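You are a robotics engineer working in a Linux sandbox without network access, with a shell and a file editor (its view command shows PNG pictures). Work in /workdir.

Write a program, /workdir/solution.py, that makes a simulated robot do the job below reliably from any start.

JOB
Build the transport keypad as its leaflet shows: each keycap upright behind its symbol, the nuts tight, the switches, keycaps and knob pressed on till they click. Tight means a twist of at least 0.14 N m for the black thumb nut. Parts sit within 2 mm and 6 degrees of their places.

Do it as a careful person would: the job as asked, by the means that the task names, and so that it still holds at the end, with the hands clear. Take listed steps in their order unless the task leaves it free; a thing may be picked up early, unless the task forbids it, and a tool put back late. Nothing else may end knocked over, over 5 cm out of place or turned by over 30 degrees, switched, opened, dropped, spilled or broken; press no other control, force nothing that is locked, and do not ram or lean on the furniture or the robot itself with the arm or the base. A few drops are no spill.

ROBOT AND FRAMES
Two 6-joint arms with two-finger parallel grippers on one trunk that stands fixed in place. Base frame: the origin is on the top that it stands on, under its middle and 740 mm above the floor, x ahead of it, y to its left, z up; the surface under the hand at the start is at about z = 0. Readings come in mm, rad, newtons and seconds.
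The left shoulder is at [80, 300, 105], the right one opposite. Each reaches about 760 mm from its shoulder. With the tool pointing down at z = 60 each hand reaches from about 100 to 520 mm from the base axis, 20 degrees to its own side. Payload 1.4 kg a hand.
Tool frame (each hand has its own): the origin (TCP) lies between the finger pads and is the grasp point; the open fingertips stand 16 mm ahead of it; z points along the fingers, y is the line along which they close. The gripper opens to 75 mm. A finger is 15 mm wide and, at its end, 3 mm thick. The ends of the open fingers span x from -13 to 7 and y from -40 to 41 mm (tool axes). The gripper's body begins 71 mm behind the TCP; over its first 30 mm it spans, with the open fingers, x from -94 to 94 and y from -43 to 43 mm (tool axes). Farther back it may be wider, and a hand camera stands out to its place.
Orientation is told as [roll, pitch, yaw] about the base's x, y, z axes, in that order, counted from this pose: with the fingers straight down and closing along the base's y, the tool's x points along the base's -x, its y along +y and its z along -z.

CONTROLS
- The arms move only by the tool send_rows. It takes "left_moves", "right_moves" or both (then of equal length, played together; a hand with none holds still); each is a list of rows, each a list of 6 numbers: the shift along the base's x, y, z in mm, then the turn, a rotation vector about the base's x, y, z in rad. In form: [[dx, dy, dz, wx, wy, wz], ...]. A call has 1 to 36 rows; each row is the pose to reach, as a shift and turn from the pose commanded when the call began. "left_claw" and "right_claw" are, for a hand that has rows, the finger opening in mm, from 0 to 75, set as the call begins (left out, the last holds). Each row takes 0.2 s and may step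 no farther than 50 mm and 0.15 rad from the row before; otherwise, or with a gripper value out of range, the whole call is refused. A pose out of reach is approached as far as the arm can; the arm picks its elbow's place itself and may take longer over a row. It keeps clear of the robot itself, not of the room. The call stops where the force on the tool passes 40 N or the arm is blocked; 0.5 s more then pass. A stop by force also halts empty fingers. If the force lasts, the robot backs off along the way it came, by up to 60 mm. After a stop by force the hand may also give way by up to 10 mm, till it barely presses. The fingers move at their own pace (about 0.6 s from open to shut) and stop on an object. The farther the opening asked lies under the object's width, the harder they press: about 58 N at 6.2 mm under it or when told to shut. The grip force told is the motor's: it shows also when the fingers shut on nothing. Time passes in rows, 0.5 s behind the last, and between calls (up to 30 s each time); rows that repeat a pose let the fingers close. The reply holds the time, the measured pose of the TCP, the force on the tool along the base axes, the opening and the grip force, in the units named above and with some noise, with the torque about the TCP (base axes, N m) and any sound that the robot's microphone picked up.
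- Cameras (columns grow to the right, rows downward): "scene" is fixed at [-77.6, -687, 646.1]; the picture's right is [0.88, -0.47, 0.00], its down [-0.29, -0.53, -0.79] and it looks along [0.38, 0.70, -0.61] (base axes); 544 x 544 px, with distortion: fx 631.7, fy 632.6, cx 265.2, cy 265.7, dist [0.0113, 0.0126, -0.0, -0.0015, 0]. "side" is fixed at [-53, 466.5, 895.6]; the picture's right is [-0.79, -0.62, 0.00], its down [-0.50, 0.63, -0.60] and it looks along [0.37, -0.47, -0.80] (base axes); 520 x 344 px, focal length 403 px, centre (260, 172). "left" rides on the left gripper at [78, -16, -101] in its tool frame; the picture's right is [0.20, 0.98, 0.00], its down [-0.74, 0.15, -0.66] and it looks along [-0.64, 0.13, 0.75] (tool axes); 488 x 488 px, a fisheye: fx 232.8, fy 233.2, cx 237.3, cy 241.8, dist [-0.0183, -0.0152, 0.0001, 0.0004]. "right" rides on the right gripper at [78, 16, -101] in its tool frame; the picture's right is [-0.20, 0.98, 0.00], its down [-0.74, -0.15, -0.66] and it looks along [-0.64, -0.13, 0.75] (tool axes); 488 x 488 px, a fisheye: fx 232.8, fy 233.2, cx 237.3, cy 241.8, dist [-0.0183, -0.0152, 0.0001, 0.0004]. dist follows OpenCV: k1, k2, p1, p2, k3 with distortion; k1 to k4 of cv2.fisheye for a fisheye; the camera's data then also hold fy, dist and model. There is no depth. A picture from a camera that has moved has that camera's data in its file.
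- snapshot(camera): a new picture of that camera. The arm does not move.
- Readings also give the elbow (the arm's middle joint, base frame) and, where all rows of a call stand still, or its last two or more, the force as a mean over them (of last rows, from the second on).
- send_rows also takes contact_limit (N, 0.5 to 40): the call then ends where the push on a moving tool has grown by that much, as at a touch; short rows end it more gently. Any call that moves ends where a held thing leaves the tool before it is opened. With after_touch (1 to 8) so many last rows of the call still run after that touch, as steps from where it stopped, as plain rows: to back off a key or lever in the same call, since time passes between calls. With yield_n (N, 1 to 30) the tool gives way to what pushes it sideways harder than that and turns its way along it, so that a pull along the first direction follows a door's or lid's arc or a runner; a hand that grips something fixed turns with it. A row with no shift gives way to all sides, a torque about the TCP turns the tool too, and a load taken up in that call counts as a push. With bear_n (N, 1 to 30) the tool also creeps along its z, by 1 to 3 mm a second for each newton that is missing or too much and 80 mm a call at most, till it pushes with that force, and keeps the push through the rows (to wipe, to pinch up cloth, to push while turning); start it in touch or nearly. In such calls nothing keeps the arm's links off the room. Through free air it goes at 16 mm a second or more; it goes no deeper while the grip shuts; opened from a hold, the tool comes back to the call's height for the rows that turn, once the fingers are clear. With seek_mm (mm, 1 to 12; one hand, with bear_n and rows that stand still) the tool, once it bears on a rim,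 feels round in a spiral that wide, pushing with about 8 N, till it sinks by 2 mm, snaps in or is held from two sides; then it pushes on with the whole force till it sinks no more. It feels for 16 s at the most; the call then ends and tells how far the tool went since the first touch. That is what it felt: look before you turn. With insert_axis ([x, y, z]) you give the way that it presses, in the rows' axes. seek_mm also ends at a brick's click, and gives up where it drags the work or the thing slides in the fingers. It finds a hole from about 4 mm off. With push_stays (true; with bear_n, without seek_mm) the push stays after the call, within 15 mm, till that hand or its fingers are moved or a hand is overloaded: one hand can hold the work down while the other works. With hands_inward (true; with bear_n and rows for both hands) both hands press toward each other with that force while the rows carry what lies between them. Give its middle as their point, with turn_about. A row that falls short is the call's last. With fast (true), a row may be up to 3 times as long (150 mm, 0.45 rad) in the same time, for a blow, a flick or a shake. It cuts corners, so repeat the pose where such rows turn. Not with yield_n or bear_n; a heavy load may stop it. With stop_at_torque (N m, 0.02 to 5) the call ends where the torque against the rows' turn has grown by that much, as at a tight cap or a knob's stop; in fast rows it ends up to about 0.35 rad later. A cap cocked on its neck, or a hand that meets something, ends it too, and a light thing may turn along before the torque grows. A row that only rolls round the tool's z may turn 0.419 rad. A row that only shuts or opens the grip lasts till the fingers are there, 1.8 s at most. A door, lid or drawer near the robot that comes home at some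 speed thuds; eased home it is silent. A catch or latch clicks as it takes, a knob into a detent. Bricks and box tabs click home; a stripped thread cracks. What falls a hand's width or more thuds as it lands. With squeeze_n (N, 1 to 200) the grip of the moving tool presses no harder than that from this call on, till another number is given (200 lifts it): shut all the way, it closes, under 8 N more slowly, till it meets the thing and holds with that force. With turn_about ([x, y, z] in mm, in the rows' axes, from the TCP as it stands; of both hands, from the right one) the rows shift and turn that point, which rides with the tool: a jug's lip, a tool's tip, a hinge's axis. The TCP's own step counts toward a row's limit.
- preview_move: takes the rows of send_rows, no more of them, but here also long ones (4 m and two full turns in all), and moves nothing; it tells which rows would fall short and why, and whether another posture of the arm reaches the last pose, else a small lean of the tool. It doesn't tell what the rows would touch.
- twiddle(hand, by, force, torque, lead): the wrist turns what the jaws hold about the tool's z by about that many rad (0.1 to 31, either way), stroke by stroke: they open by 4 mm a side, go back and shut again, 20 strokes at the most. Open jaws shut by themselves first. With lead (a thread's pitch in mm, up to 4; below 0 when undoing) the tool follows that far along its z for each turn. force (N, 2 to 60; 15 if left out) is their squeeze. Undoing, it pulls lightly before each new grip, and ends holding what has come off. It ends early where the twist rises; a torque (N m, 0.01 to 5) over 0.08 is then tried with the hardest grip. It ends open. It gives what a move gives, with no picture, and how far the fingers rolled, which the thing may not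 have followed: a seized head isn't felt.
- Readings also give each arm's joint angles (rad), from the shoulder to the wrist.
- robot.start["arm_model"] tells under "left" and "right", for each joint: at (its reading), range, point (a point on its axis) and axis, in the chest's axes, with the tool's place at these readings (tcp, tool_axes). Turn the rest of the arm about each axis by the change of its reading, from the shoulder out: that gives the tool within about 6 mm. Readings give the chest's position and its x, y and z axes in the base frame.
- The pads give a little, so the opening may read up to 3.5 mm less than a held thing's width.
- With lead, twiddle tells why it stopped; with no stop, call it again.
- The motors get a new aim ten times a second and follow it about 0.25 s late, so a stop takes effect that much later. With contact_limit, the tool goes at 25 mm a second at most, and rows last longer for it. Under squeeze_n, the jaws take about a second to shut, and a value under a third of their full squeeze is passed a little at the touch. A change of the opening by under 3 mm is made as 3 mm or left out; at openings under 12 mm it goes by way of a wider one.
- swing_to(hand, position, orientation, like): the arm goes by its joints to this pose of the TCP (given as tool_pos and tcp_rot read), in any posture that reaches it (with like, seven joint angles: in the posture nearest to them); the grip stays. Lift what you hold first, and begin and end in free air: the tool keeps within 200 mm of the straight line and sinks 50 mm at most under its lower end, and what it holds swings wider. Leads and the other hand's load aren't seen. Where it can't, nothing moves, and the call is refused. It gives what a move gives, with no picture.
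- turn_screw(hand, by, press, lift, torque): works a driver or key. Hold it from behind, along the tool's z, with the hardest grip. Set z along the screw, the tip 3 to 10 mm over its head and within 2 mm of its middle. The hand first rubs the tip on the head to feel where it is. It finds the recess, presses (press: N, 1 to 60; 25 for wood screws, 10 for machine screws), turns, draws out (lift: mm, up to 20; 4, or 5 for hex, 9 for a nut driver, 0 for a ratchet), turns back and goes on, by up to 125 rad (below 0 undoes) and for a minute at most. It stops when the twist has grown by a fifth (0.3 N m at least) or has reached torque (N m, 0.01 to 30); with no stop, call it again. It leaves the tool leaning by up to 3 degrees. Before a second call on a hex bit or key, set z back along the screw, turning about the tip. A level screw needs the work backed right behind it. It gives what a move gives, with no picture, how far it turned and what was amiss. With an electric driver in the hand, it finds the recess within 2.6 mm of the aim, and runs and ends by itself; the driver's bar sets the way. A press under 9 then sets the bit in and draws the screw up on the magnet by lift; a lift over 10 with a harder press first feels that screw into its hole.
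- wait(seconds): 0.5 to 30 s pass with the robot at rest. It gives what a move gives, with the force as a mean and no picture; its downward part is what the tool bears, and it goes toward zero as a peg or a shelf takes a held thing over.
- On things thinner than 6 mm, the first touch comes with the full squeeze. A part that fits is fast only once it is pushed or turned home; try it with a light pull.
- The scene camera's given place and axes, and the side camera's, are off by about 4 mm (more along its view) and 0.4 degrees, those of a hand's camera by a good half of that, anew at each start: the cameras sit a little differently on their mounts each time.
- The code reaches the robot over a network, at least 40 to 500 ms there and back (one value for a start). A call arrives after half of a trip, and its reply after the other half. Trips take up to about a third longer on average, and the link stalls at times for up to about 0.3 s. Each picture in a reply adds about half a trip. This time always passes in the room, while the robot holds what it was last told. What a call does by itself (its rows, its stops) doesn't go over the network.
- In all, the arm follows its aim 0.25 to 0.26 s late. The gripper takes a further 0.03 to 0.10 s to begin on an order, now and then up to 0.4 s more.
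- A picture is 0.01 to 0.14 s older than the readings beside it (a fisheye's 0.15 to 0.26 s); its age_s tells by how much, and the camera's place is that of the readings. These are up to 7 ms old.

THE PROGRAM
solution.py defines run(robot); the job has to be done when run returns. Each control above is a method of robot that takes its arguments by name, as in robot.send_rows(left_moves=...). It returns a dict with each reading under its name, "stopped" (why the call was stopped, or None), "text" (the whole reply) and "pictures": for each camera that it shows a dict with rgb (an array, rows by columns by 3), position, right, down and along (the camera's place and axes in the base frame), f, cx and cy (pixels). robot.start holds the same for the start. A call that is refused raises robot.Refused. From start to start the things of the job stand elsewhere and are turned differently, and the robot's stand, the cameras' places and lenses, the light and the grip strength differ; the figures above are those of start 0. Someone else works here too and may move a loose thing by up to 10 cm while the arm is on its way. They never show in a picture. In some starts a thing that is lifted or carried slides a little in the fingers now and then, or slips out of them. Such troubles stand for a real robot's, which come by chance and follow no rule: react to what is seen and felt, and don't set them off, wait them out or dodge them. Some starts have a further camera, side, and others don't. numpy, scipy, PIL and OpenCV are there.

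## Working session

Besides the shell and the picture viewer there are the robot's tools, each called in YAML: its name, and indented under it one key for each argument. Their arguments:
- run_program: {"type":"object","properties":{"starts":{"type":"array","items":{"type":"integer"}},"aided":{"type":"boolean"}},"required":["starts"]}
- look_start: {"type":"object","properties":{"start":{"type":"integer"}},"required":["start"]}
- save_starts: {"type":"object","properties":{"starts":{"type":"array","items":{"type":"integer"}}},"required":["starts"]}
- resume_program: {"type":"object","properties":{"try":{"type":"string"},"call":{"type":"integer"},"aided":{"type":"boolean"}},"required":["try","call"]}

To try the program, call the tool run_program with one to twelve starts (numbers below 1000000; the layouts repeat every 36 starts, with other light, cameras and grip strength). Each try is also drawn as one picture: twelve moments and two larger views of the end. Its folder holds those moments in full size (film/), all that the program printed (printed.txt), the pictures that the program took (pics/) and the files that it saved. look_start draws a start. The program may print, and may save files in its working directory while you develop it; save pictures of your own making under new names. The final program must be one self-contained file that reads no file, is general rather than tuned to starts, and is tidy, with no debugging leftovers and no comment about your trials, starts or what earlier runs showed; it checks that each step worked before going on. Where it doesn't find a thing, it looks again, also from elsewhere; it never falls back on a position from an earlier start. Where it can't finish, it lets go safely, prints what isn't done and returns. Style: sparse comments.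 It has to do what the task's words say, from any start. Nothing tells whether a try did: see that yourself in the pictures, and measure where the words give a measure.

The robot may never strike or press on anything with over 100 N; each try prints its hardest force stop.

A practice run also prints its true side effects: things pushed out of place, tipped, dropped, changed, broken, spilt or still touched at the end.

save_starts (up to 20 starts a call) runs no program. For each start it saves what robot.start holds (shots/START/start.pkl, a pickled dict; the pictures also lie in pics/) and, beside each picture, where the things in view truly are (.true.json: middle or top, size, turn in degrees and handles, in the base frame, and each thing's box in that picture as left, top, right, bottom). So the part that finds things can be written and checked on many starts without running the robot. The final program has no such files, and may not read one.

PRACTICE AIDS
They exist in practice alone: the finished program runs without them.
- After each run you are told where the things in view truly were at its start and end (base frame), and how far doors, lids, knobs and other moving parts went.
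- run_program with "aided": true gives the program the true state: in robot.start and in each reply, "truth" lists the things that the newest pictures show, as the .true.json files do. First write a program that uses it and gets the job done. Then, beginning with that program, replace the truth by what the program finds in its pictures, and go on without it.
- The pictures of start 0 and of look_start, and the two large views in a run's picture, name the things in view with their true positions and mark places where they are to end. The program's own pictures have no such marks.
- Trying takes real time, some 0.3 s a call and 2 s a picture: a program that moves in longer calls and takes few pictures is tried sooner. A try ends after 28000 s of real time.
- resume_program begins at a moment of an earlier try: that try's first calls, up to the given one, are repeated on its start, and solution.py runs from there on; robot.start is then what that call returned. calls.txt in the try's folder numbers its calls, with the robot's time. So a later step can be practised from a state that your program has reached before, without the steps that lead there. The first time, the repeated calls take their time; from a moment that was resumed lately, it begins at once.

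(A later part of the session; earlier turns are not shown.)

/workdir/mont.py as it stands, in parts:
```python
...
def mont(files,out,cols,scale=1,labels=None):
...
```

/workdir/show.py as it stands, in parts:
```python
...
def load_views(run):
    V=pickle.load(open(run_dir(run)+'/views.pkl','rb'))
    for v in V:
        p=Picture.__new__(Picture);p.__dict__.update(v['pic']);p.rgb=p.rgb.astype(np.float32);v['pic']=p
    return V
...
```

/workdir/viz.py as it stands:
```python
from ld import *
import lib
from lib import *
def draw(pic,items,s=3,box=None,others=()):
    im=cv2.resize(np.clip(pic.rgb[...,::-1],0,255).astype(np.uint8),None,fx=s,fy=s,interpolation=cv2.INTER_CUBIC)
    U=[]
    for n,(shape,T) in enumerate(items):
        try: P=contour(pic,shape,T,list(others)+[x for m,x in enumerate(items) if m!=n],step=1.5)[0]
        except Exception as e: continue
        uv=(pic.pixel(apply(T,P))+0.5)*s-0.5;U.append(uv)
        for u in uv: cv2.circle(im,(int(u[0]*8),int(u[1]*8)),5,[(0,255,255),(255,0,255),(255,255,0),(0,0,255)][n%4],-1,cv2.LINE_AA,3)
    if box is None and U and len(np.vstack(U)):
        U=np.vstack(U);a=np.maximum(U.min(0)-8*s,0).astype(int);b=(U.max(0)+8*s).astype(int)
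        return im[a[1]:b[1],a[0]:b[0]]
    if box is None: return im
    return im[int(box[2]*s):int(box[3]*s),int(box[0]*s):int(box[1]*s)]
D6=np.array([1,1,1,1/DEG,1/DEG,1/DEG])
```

```bash
cd /workdir; cat t11.py; grep -h "fit" runs/014_start*/out.txt | awk '{k=$4; s[k]+=$5; n[k]++} END {for (k in s) print k, s[k]/n[k], n[k]}'; python - <<'E'
from show import *
ims=[]
for st in (0,36,72,108,144,180):
    V=load_views(f'14:{st}')
    ims.append([cv2.resize(V[k]['pic'].rgb[120:300,150:330,::-1].astype(np.uint8),None,fx=1.8,fy=1.8,interpolation=cv2.INTER_CUBIC) for k in (3,7,11)])
mont([r[k] for k in range(3) for r in ims],'v/a.png',6)
E
```

```text
from ba import *
o5,o6=pickle.load(open('t9.pkl','rb'))
def views(os,things,make,par,ground,slack=(3,3,.25,.002,.002,.15),minc=15):
    V=[]
    for o in os:
        for arg,T in things:
            Z=inv(o['C'])@T;oth=[(fingers(o['width'],1.5),o['G'])]
            if Z[2,3]<0 or not o['pic'].inside(o['pic'].pixel(Z[:3,3]),10): continue
            f=Fit(o['pic'],make(par,arg),Z,slack,oth,ground,(8,4,2))
            if f.score>0.35 and f.count>minc: V.append(dict(pic=o['pic'],T=f.T,T0=Z,slack=slack,others=oth,ground=ground,arg=arg,C=o['C']))
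    print(len(V),'views');return V
CC=[(125,115,105),(45,85,145),(60,135,65),(225,205,180),(175,50,40),(205,155,40),(110,50,125)]
def tri(a,b,h): return np.array([(a,h),(a,-h),(b,0)] if b>a else [(a,-h),(a,h),(b,0)])
def cap(p,i):
    h=p['h'];z=lambda o:h+p['sl']*o[:,1]/7.5
    top=rect(p['tw'],p['td'],0,p['ty'],.5)
    s=[Solid(CC[i],(rect(p['w'],p['d'],cut=.5),0),(top,z(top)),crease=True)]
    sym=[[rect(p['gw'],2*p['gh'],p['gx']),tri(p['ga'],p['gb'],p['gh'])],[tri(p['ya'],p['yb'],p['yh']),tri(p['yc'],p['yd'],p['yh'])],[tri(p['pa'],p['pb'],p['ph'])],[rect(p['sq'],p['sq'])],[disc(p['ci'])],
      [tri(-p['ya'],-p['yb'],p['yh']),tri(-p['yc'],-p['yd'],p['yh'])],[rect(p['bw'],p['bh'],p['bx']),rect(p['bw'],p['bh'],-p['bx'])]][i]
    for o in sym:
        o=o+(0,p['sy']);c=(45,40,36) if i in(0,3,5) else (235,215,190)
        s.append(Solid(c,(o,z(o)),(o,z(o)+.03),side=c))
    return s
pc=dict(h=10,sl=0,tw=15,td=15,ty=0,w=18,d=18,sy=0,gw=1.8,gh=3.7,gx=-3.8,ga=4,gb=-2.8,ya=5,yb=0,yc=0,yd=-5,yh=3.5,pa=-3.5,pb=4.3,ph=4,sq=7.5,ci=9,bw=2.7,bh=8,bx=2.3)
caps=[(0,at(252,-225,8,-94*DEG)),(1,at(320,-257,8,-94*DEG)),(2,at(252,-343,8,-21*DEG)),(3,at(312,-369,8,-94*DEG)),(4,at(341,-200,8,45*DEG)),(5,at(249,-281,8,-94*DEG)),(6,at(316,-313,8,-94*DEG))]
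def switch(p,a=None):
    return [prism(BLACK,rect(p['bw'],p['bw']),0,p['bh']),prism(BLACK,rect(p['fw'],p['fw']),p['bh'],p['fh']),Solid((205,205,195),(rect(p['w0'],p['w0']),p['fh']),(rect(p['w1'],p['w1']),p['wh']),crease=True),
       prism((185,50,40),rect(p['rw'],p['rw']),p['wh'],p['rh']),prism((185,50,40),rect(4,1.2),p['rh'],p['sh']),prism((185,50,40),rect(1.2,4),p['rh'],p['sh'])]
ps=dict(bw=13.8,bh=5,fw=15.6,fh=6,w0=15,w1=13,wh=11,rw=6.5,rh=11.5,sh=15)
sws=[(None,at(x,y,8,a*DEG)) for x,y,a in((287,449,0),(288,393,0),(289,338,0),(290,282,0),(215,431,-28),(227,379,17),(232,310,0))]
def nut(p,a=None): return [prism(BLACK,disc(p['cd']),0,p['ch']),prism(BLACK,disc(p['d']),p['ch'],p['h']),decal((8,8,8),disc(p['hd'],n=8),p['h'])]
pn=dict(cd=14,ch=4,d=22,h=13,hd=5)
def knob(p,a=None): return [prism((190,175,165),disc(p['d'],n=24),0,p['h'],side=(150,108,58),crease=True)]
pk=dict(d=28,h=16)
def tray(p,a):
    s=[prism(WOOD,rect(p['L'],p['W']),0,8)]
    if a: s+=[prism(WOOD,rect(p['rl'],p['rw'],p['rx'],sg*p['ry']),8,18,crease=True) for sg in(1,-1)]
    return s
pt=dict(L=300,W=260,rl=140,rw=8,rx=76,ry=65)
if __name__=='__main__':
    out=[]
    def show(V,make,par,n):
        V=sorted(V,key=lambda v:-v['fit'].count)
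        for v in V[::max(len(V)//n,1)][:n]: 
            im=draw(v['pic'],[(make(par,v['arg']),v['T'])],7,others=v['others']);out.append(im[:380,:380])
    V=views(o5[21:29],caps,cap,pc,WOOD);bundle(cap,pc,list(pc),V,6,verbose=False);show(V,cap,pc,10)
    print(np.array([np.r_[v['arg'],untwist(v['C']@v['T'])*D6,v['fit'].score] for v in sorted(V,key=lambda v:v['arg'])]))
    V=views(o6[:21],sws,switch,ps,(175,145,90));bundle(switch,ps,list(ps),V,6,verbose=False);show(V,switch,ps,5)
    V=views(o5[21:29],[(None,at(437,-205,8)),(None,at(436,-249,8))],nut,pn,WOOD);bundle(nut,pn,list(pn),V,6,verbose=False);show(V,nut,pn,2)
    V=views(o5[21:34],[(None,at(406,-351,8))],knob,pk,WOOD);bundle(knob,pk,list(pk),V,6,verbose=False);show(V,knob,pk,3)
    print(np.array([untwist(v['C']@v['T'])*D6 for v in V]))
    mont(out,'v/a.png',5)
    V=views(o5[21:34],[(0,at(335,-285,0,-4*DEG))],tray,pt,TABLE,(5,5,.25,.002,.002,.03));bundle(tray,pt,['L','W'],V,4,verbose=False)
    V=views(o6[:21],[(1,at(337,367,0,1*DEG))],tray,pt,(140,140,140),(5,5,.25,.002,.002,.03));bundle(tray,pt,list(pt),V,4,verbose=False)
switch 0.600905 210
nut 0.439271 96
purple 0.725556 72
red 0.788333 48
grey 0.545417 48
yellow 0.716458 48
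white 0.65 72
plate 0.582333 30
knob 0.501667 48
rack 0.830667 30
green 0.749167 48
blue 0.832778 72
tray 0.92125 48
```

View /workdir/v/a.png

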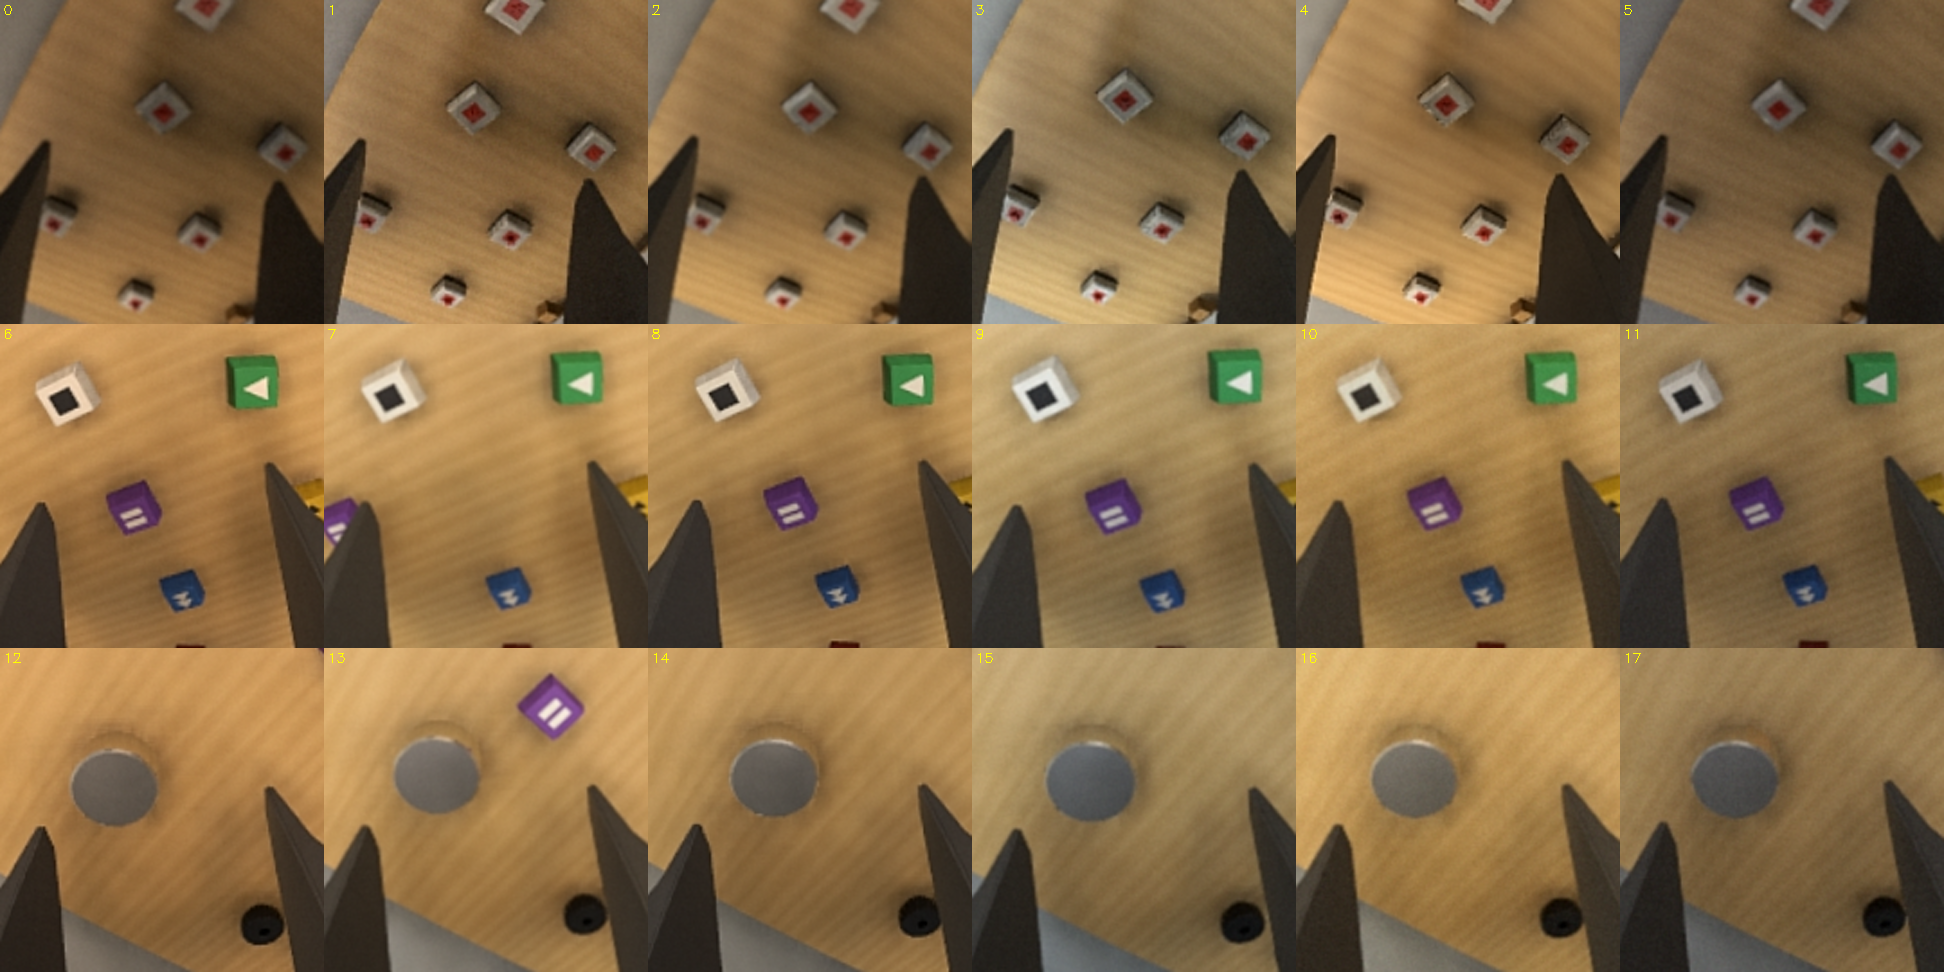

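```bash
cd /workdir && ls -la && wc -l src/*.py *.py && cat src/a_geo.py src/b_kin.py src/c_cam.py
```

```text
total 260
drwxr-xr-x  9 agent agent  4096 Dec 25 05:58 .
drwxr-xr-x 22 root  root   4096 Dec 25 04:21 ..
drwxr-xr-x  2 agent agent  4096 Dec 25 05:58 __pycache__
-rw-r--r--  1 agent agent  1745 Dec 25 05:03 ba.py
-rw-r--r--  1 agent agent   131 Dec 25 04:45 build.py
-rw-r--r--  1 agent agent  2379 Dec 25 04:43 cam0.py
-rw-r--r--  1 agent agent  1820 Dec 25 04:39 dev.py
-rw-r--r--  1 agent agent  1496 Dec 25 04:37 k0.py
-rw-r--r--  1 agent agent  2284 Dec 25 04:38 kin.py
-rw-r--r--  1 agent agent  1389 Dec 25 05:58 lay0.py
-rw-r--r--  1 agent agent   505 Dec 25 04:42 ld.py
-rw-r--r--  1 agent agent 28540 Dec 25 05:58 lib.py
-rw-r--r--  1 agent agent   866 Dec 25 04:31 mont.py
drwxr-xr-x  2 agent agent  4096 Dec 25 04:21 pics
-rw-r--r--  1 agent agent  2742 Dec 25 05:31 rig.py
drwxr-xr-x 22 agent agent  4096 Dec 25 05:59 runs
drwxr-xr-x 38 agent agent  4096 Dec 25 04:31 shots
-rw-r--r--  1 agent agent  1299 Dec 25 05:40 show.py
-rw-r--r--  1 agent agent  1379 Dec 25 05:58 solution.py
drwxr-xr-x  2 agent agent  4096 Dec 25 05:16 src
drwxr-xr-x  3 agent agent  4096 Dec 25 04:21 start0
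-rw-r--r--  1 agent agent  1307 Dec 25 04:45 t1.py
-rw-r--r--  1 agent agent   777 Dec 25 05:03 t10.py
-rw-r--r--  1 agent agent  4134 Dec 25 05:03 t11.py
-rw-r--r--  1 agent agent  1766 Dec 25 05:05 t12.py
-rw-r--r--  1 agent agent   504 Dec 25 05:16 t13.py
-rw-r--r--  1 agent agent   995 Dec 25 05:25 t14.py
-rw-r--r--  1 agent agent   630 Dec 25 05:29 t15.py
-rw-r--r--  1 agent agent  1857 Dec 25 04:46 t2.py
-rw-r--r--  1 agent agent 54833 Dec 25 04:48 t3.pkl
-rw-r--r--  1 agent agent  2118 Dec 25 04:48 t3.py
-rw-r--r--  1 agent agent  1379 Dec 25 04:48 t4.py
-rw-r--r--  1 agent agent  1296 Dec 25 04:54 t5.py
-rw-r--r--  1 agent agent  2002 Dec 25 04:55 t6.py
-rw-r--r--  1 agent agent   628 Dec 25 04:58 t7.py
-rw-r--r--  1 agent agent   665 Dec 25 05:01 t8.py
-rw-r--r--  1 agent agent  3334 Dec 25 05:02 t9.py
-rw-r--r--  1 agent agent  4421 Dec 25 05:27 test_a.py
-rw-r--r--  1 agent agent  5231 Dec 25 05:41 test_b.py
-rw-r--r--  1 agent agent  3758 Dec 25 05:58 test_c.py
drwxr-xr-x  2 agent agent  4096 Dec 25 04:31 v
-rw-r--r--  1 agent agent   907 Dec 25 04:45 viz.py
    89 src/a_geo.py
    33 src/b_kin.py
   210 src/c_cam.py
    83 src/d_parts.py
   132 src/e_map.py
   103 src/f_arm.py
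    53 src/g_see.py
    33 ba.py
     3 build.py
    44 cam0.py
    32 dev.py
    27 k0.py
    48 kin.py
    18 lay0.py
    11 ld.py
   703 lib.py
    18 mont.py
    50 rig.py
    26 show.py
    25 solution.py
    25 t1.py
     8 t10.py
    54 t11.py
    24 t12.py
     6 t13.py
    17 t14.py
    10 t15.py
    34 t2.py
    33 t3.py
    31 t4.py
    24 t5.py
    32 t6.py
    16 t7.py
    12 t8.py
    58 t9.py
    72 test_a.py
    91 test_b.py
    63 test_c.py
    17 viz.py
  2368 total
"""Builds the transport keypad: circuit board, switch plate, nuts, switches, keycaps, knob."""
import cv2
import numpy as np
from scipy import ndimage
from scipy.spatial.transform import Rotation

# ---------------------------------------------------------------- geometry

DOWN = np.diag([-1., 1., -1.])
DEG = np.pi / 180


def rx(a):
    c, s = np.cos(a), np.sin(a)
    return np.array([[1, 0, 0], [0, c, -s], [0, s, c]])


def ry(a):
    c, s = np.cos(a), np.sin(a)
    return np.array([[c, 0, s], [0, 1, 0], [-s, 0, c]])


def rz(a):
    c, s = np.cos(a), np.sin(a)
    return np.array([[c, -s, 0], [s, c, 0], [0, 0, 1]])


def se3(R, p):
    T = np.eye(4)
    T[:3, :3], T[:3, 3] = R, p
    return T


def at(x=0., y=0., z=0., yaw=0.):
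    return se3(rz(yaw), (x, y, z))


def inv(T):
    return se3(T[:3, :3].T, -T[:3, :3].T @ T[:3, 3])


def apply(T, P):
    return np.asarray(P, float) @ T[:3, :3].T + T[:3, 3]


def turn(w):
    return Rotation.from_rotvec(np.array(w, float)).as_matrix()


def rotvec(R):
    return Rotation.from_matrix(R).as_rotvec()


def twist(v):
    return se3(turn(v[3:6]), v[:3])


def untwist(T):
    return np.r_[T[:3, 3], rotvec(T[:3, :3])]


def yaw_of(T):
    return np.arctan2(T[1, 0], T[0, 0])


def tilt_of(T):
    return np.arccos(np.clip(abs(T[2, 2]), 0, 1))


def wrap(a, period=2 * np.pi):
    return (a + period / 2) % period - period / 2


def norm(v):
    return np.linalg.norm(v, axis=-1)


def unit(v):
    return v / (norm(v)[..., None] + 1e-12)



def carry(T):
    """Takes a small motion given in the axes T is placed in to T's own axes."""
    R, A = T[:3, :3].T, np.zeros((6, 6))
    A[:3, :3] = A[3:, 3:] = R
    A[:3, 3:] = R @ np.cross(np.eye(3), T[:3, 3]).T
    return A


# ---------------------------------------------------------------- arm kinematics

FEET = {'left': np.array([60., 300., 105.]), 'right': np.array([60., -300., 105.])}
UPPER, FORE, CRANK = 264., np.hypot(245, 60), np.arctan2(60, 245)
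WRIST = np.array([-44, 0, -166.25])
AXES = (2, 1, 1, 1, 0, 2)
LOW = np.array([-1.9, -1.45, 0.42, -1.48, -1.4, -1.98])
HIGH = np.array([1.9, 1.95, 3.0, 1.48, 1.4, 1.98])


def forward(foot, q):
    """The frames of the six joints and of the tool."""
    frames = [foot @ at(yaw=q[0])]
    for R, p in ((ry(q[1]), (20, 0, 0)), (ry(q[2] - np.pi / 2), (0, 0, UPPER)), (ry(q[3] - np.pi / 2), (245, 0, 60)),
                 (rx(q[4]), (0, 0, -74)), (rz(q[5]), (0, 0, 0)), (DOWN, WRIST)):
        frames.append(frames[-1] @ se3(R, p))
    return frames


def inverse(hand, T):
    """Joint angles for a tool pose; one out of reach gives angles beyond the limits."""
    C = apply(T, WRIST) - FEET[hand]
    swing = np.arctan2(C[1], C[0])
    M = rz(-swing) @ T[:3, :3] @ DOWN
    pitch, lean, roll = np.arctan2(M[0, 2], M[2, 2]), np.arcsin(-M[1, 2]), np.arctan2(M[1, 0], M[1, 1])
    W = rz(-swing) @ C + ry(pitch) @ (0, 0, 74) - (20, 0, 0)
    span = np.hypot(W[0], W[2])
    bend = np.arccos(np.clip((UPPER ** 2 + FORE ** 2 - span ** 2) / (2 * UPPER * FORE), -1, 1))
    lift = np.arctan2(W[0], W[2]) - np.arccos(np.clip((UPPER ** 2 + span ** 2 - FORE ** 2) / (2 * UPPER * span), -1, 1))
    elbow = np.pi - bend + CRANK
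    return np.array([swing, lift, elbow, pitch + np.pi - lift - elbow, lean, roll])

# ---------------------------------------------------------------- cameras and shapes

class Picture:
    def __init__(self, data):
        self.rgb = np.asarray(data['rgb'])[..., :3].astype(np.float32)
        self.f = np.array([data['f'], data.get('fy', data['f'])])
        self.c = np.array([data['cx'], data['cy']])
        self.model, self.k = data.get('model'), data.get('dist')
        u, _, vt = np.linalg.svd(np.array([data['right'], data['down'], data['along']]).T)
        self.T = se3(u @ vt, data['position'])

    def pixel(self, P):
        P = np.asarray(P, float)
        if self.model == 'fisheye':
            r = np.hypot(P[..., 0], P[..., 1]) + 1e-9
            t = np.arctan2(r, P[..., 2])
            return P[..., :2] * (t * self.bulge(t) / r)[..., None] * self.f + self.c
        m = P[..., :2] / np.maximum(P[..., 2:], 1e-3)
        if self.model:
            k1, k2, p1, p2, k3 = self.k
            x, y = m[..., 0], m[..., 1]
            s = np.minimum(x * x + y * y, 2)
            g = 1 + s * (k1 + s * (k2 + s * k3))
            m = np.stack([x * g + 2 * p1 * x * y + p2 * (s + 2 * x * x),
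                          y * g + p1 * (s + 2 * y * y) + 2 * p2 * x * y], -1)
        return m * self.f + self.c

    def bulge(self, t):
        s, k = np.minimum(t * t, 2.5), self.k
        return 1 + s * (k[0] + s * (k[1] + s * (k[2] + s * k[3])))

    def ray(self, uv):
        m = (np.asarray(uv, float) - self.c) / self.f
        if self.model != 'fisheye':
            v = np.concatenate([m, np.ones_like(m[..., :1])], -1)
            for _ in range(3):
                v[..., :2] += (uv - self.pixel(v)) / self.f
            return unit(v)
        t = d = norm(m) + 1e-9
        for _ in range(6):
            t = d / self.bulge(t)
        return np.concatenate([m * (np.sin(t) / d)[..., None], np.cos(t)[..., None]], -1)

    def inside(self, uv, margin=3):
        h, w = self.rgb.shape[:2]
        ok = (uv > margin).all(-1) & (uv < np.array([w, h]) - 1 - margin).all(-1)
        if self.model == 'fisheye':
            ok &= norm(uv - self.c) < RIM - margin
        return ok

    def sample(self, uv, image=None):
        uv = np.ascontiguousarray(uv, np.float32)
        return cv2.remap(self.rgb if image is None else image, uv[..., 0], uv[..., 1], cv2.INTER_LINEAR)


RIM = 244
ANY = (np.nan,) * 3
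HIDDEN = (-1., -1., -1.)


def rect(w, d, x=0., y=0., cut=0.):
    a, b = w / 2, d / 2
    if not cut:
        return np.array([(a, -b), (a, b), (-a, b), (-a, -b)]) + (x, y)
    return np.array([(a - cut, -b), (a, cut - b), (a, b - cut), (a - cut, b),
                     (cut - a, b), (-a, b - cut), (-a, cut - b), (cut - a, -b)]) + (x, y)


def disc(d, x=0., y=0., n=16):
    a = np.arange(n) * 2 * np.pi / n
    return np.stack([np.cos(a), np.sin(a)], 1) * d / (1 + np.cos(np.pi / n)) + (x, y)


class Solid:
    """A convex body through stacked outlines [(outline, z), ...]."""

    def __init__(self, colour, *rings, side=None, crease=False, weight=1.):
        V = np.array([np.c_[o, np.broadcast_to(z, len(o))] for o, z in rings], float)
        m, n = V.shape[:2]
        nxt, i = np.roll(V, -1, 1), np.arange(n)
        N = unit(np.cross(nxt[:-1] + nxt[1:] - V[:-1] - V[1:], V[1:] + nxt[1:] - V[:-1] - nxt[:-1])).reshape(-1, 3)
        self.N = np.vstack([N, (0, 0, -1), (0, 0, 1)])
        self.d = (self.N @ V.reshape(-1, 3).T).max(1)
        band = [np.full(n, len(N))] + [k * n + i for k in range(m - 1)] + [np.full(n, len(N) + 1)]
        self.A = np.vstack([V.reshape(-1, 3), V[:-1].reshape(-1, 3)])
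        self.B = np.vstack([nxt.reshape(-1, 3), V[1:].reshape(-1, 3)])
        self.F = np.vstack([np.c_[band[k], band[k + 1]] for k in range(m)]
                           + [np.c_[np.roll(b, 1), b] for b in band[1:-1]])
        self.crease = crease & (self.F[:, 1] == len(N) + 1)
        up = np.clip(self.N[:, 2:], 0, 1)
        self.colours = np.array(colour) * (1 if colour is HIDDEN else 0.5 + 0.5 * up) * np.ones_like(up)
        if side is not None:
            self.colours[:-1] = side
        self.centre = V.reshape(-1, 3).mean(0)
        self.radius = norm(V - self.centre).max() + 1e-3
        self.weight = weight


def prism(colour, outline, z0, z1, **kw):
    return Solid(colour, (outline, z0), (outline, z1), **kw)


def decal(colour, outline, z, **kw):
    return prism(colour, outline, z, z + 0.03, side=colour, **kw)


def cast(scene, rays, ground=ANY):
    """Distance, colour and scene index of what each camera ray meets first."""
    far = np.full(len(rays), np.inf)
    colour = np.tile(np.array(ground, float), (len(rays), 1))
    owner = np.full(len(rays), -1)
    for index, (shape, T) in enumerate(scene):
        eye, D = inv(T)[:3, 3], rays @ T[:3, :3]
        for s in shape:
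            c = s.centre - eye
            k = np.nonzero(c @ c - np.maximum(D @ c, 0) ** 2 < s.radius ** 2)[0]
            if not len(k):
                continue
            slope = D[k] @ s.N.T
            t = (s.d - s.N @ eye) / np.where(abs(slope) < 1e-9, 1e-9, slope)
            enter = np.where(slope <= -1e-9, t, -np.inf)
            face, t0 = enter.argmax(1), enter.max(1)
            hit = (t0 <= np.where(slope > -1e-9, t, np.inf).min(1)) & (t0 > 0) & (t0 < far[k])
            k = k[hit]
            far[k], colour[k], owner[k] = t0[hit], s.colours[face[hit]], index
    return far, colour, owner


def contour(pic, shape, T, others=(), ground=ANY, step=2.5):
    """Visible edge points of a shape: place, picture normal, expected colour step, weight."""
    eye = inv(T)[:3, 3]
    A, B, W, ids = [], [], [], []
    for n, s in enumerate(shape):
        front = (s.N @ eye > s.d)[s.F]
        k = np.nonzero((front[:, 0] != front[:, 1]) | (s.crease & front[:, 1]))[0] if s.weight else []
        A.append(s.A[k]), B.append(s.B[k]), W.append(np.full(len(k), s.weight)), ids.append(np.c_[[n] * len(k), k])
    A, B, W, ids = np.vstack(A), np.vstack(B), np.concatenate(W), np.vstack(ids)
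    length = np.minimum(norm(pic.pixel(apply(T, A)) - pic.pixel(apply(T, B))), 500)
    count = np.where(length > 0.7, np.maximum(np.round(length / step), 1), 0).astype(int)
    e = np.repeat(np.arange(len(A)), count)
    t = (np.arange(len(e)) - np.repeat(np.cumsum(count) - count, count) + 0.5) / count[e]
    P = A[e] + (B - A)[e] * t[:, None]
    Pc = apply(T, P)
    uv = pic.pixel(Pc)
    along = unit(pic.pixel(apply(T, P + 0.1 * unit(B - A)[e])) - uv)
    normal = along[:, ::-1] * (1, -1)
    k = np.nonzero(pic.inside(uv) & (Pc[:, 2] > 0))[0]
    rays = np.vstack([unit(Pc[k]), pic.ray(uv[k] + 0.8 * normal[k]), pic.ray(uv[k] - 0.8 * normal[k])])
    far, colour, _ = cast([(shape, T), *others], rays, ground)
    colour = colour.reshape(3, -1, 3)
    jump = colour[1] - colour[2]
    seen = (far[:len(k)] > norm(Pc[k]) - 0.5) & ~(colour[1:, :, 0] < 0).any(0) & ~(norm(jump) < 14)
    k = k[seen]
    weight = (W * np.minimum(length / np.maximum(count, 1) / step, 1))[e]
    pic.ids = np.c_[ids[e], t][k]
    return P[k], normal[k], jump[seen], weight[k]


def find_edges(pic, uv, normal, jump, reach):
    """Offset along each normal to the best matching edge, and that edge's strength."""
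    s = np.arange(-reach - 1.5, reach + 1.51, 0.5)
    line = uv[:, None] + normal[:, None] * s[:, None]
    along = (normal[:, ::-1] * (1, -1))[:, None]
    profile = (pic.sample(line) + pic.sample(line + 0.8 * along) + pic.sample(line - 0.8 * along)) / 3
    level = profile.mean((1, 2))[:, None] + 30
    g = profile[:, 4:] - profile[:, :-4] + 0.6 * (profile[:, 3:-1] - profile[:, 1:-3])
    s = s[2:-2]
    known = ~np.isnan(jump[:, 0])
    g = np.where(known[:, None], np.einsum('nsc,nc->ns', g, unit(np.nan_to_num(jump))), norm(g)) / level
    peak = (g[:, 1:-1] >= g[:, :-2]) & (g[:, 1:-1] > g[:, 2:]) & pic.inside(line[:, 3:-3], 2)
    merit = np.where(peak, np.sqrt(np.clip(g[:, 1:-1], 0, 1)) * np.exp(-0.7 * (s[1:-1] / reach) ** 2), 0)
    j, i = merit.argmax(1) + 1, np.arange(len(uv))
    a, b, c = g[i, j - 1], g[i, j], g[i, j + 1]
    offset = s[j] + 0.25 * np.clip((a - c) / np.minimum(a - 2 * b + c, -1e-6), -1, 1)
    return offset, np.where(merit.max(1) > 0, b, 0)


class Fit:
    """Pose T of a shape in a camera's frame, pulled onto the picture's edges.

    slack is the prior spread of the pose about its first guess, in the shape's axes, as six sigmas or a covariance."""

    def __init__(self, pic, shape, T, slack, others=(), ground=ANY, reach=(6, 3, 2), start=None):
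        prior = np.linalg.inv(covariance(slack))
        self.T, self.score, self.count = T if start is None else start, 0., 0.
        for r in reach:
            P, normal, jump, w = contour(pic, shape, self.T, others, ground)
            if len(P) < 6:
                self.score = self.count = 0.
                return
            uv = pic.pixel(apply(self.T, P))
            offset, strength = find_edges(pic, uv, normal, jump, r)
            goal = (uv * normal).sum(1) + offset
            trust = w * np.clip((strength - 0.06) / 0.25, 0, 1)
            for scale in np.geomspace(r, max(r / 4, 0.5), 4):
                Pc = apply(self.T, P)
                uv = pic.pixel(Pc)
                miss = goal - (uv * normal).sum(1)
                G = np.stack([((pic.pixel(Pc + 0.01 * a) - uv) * normal).sum(1) / 0.01 for a in self.T[:3, :3].T], 1)
                J = np.c_[G, np.cross(P, G)]
                k = trust / (1 + (miss / scale) ** 2) ** 2 / 0.6 ** 2
                self.info = J.T @ (J * k[:, None])
                move = np.linalg.solve(self.info + prior, J.T @ (k * miss) - prior @ untwist(inv(T) @ self.T))
                self.T = self.T @ twist(move)
        self.pull = (self.info + prior) @ untwist(inv(T) @ self.T)
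        self.count = (trust * np.exp(-0.5 * (miss / 0.8) ** 2)).sum()
        self.score = self.count / w.sum()
        self.detail = P, normal, goal, trust, miss, pic.ids
```

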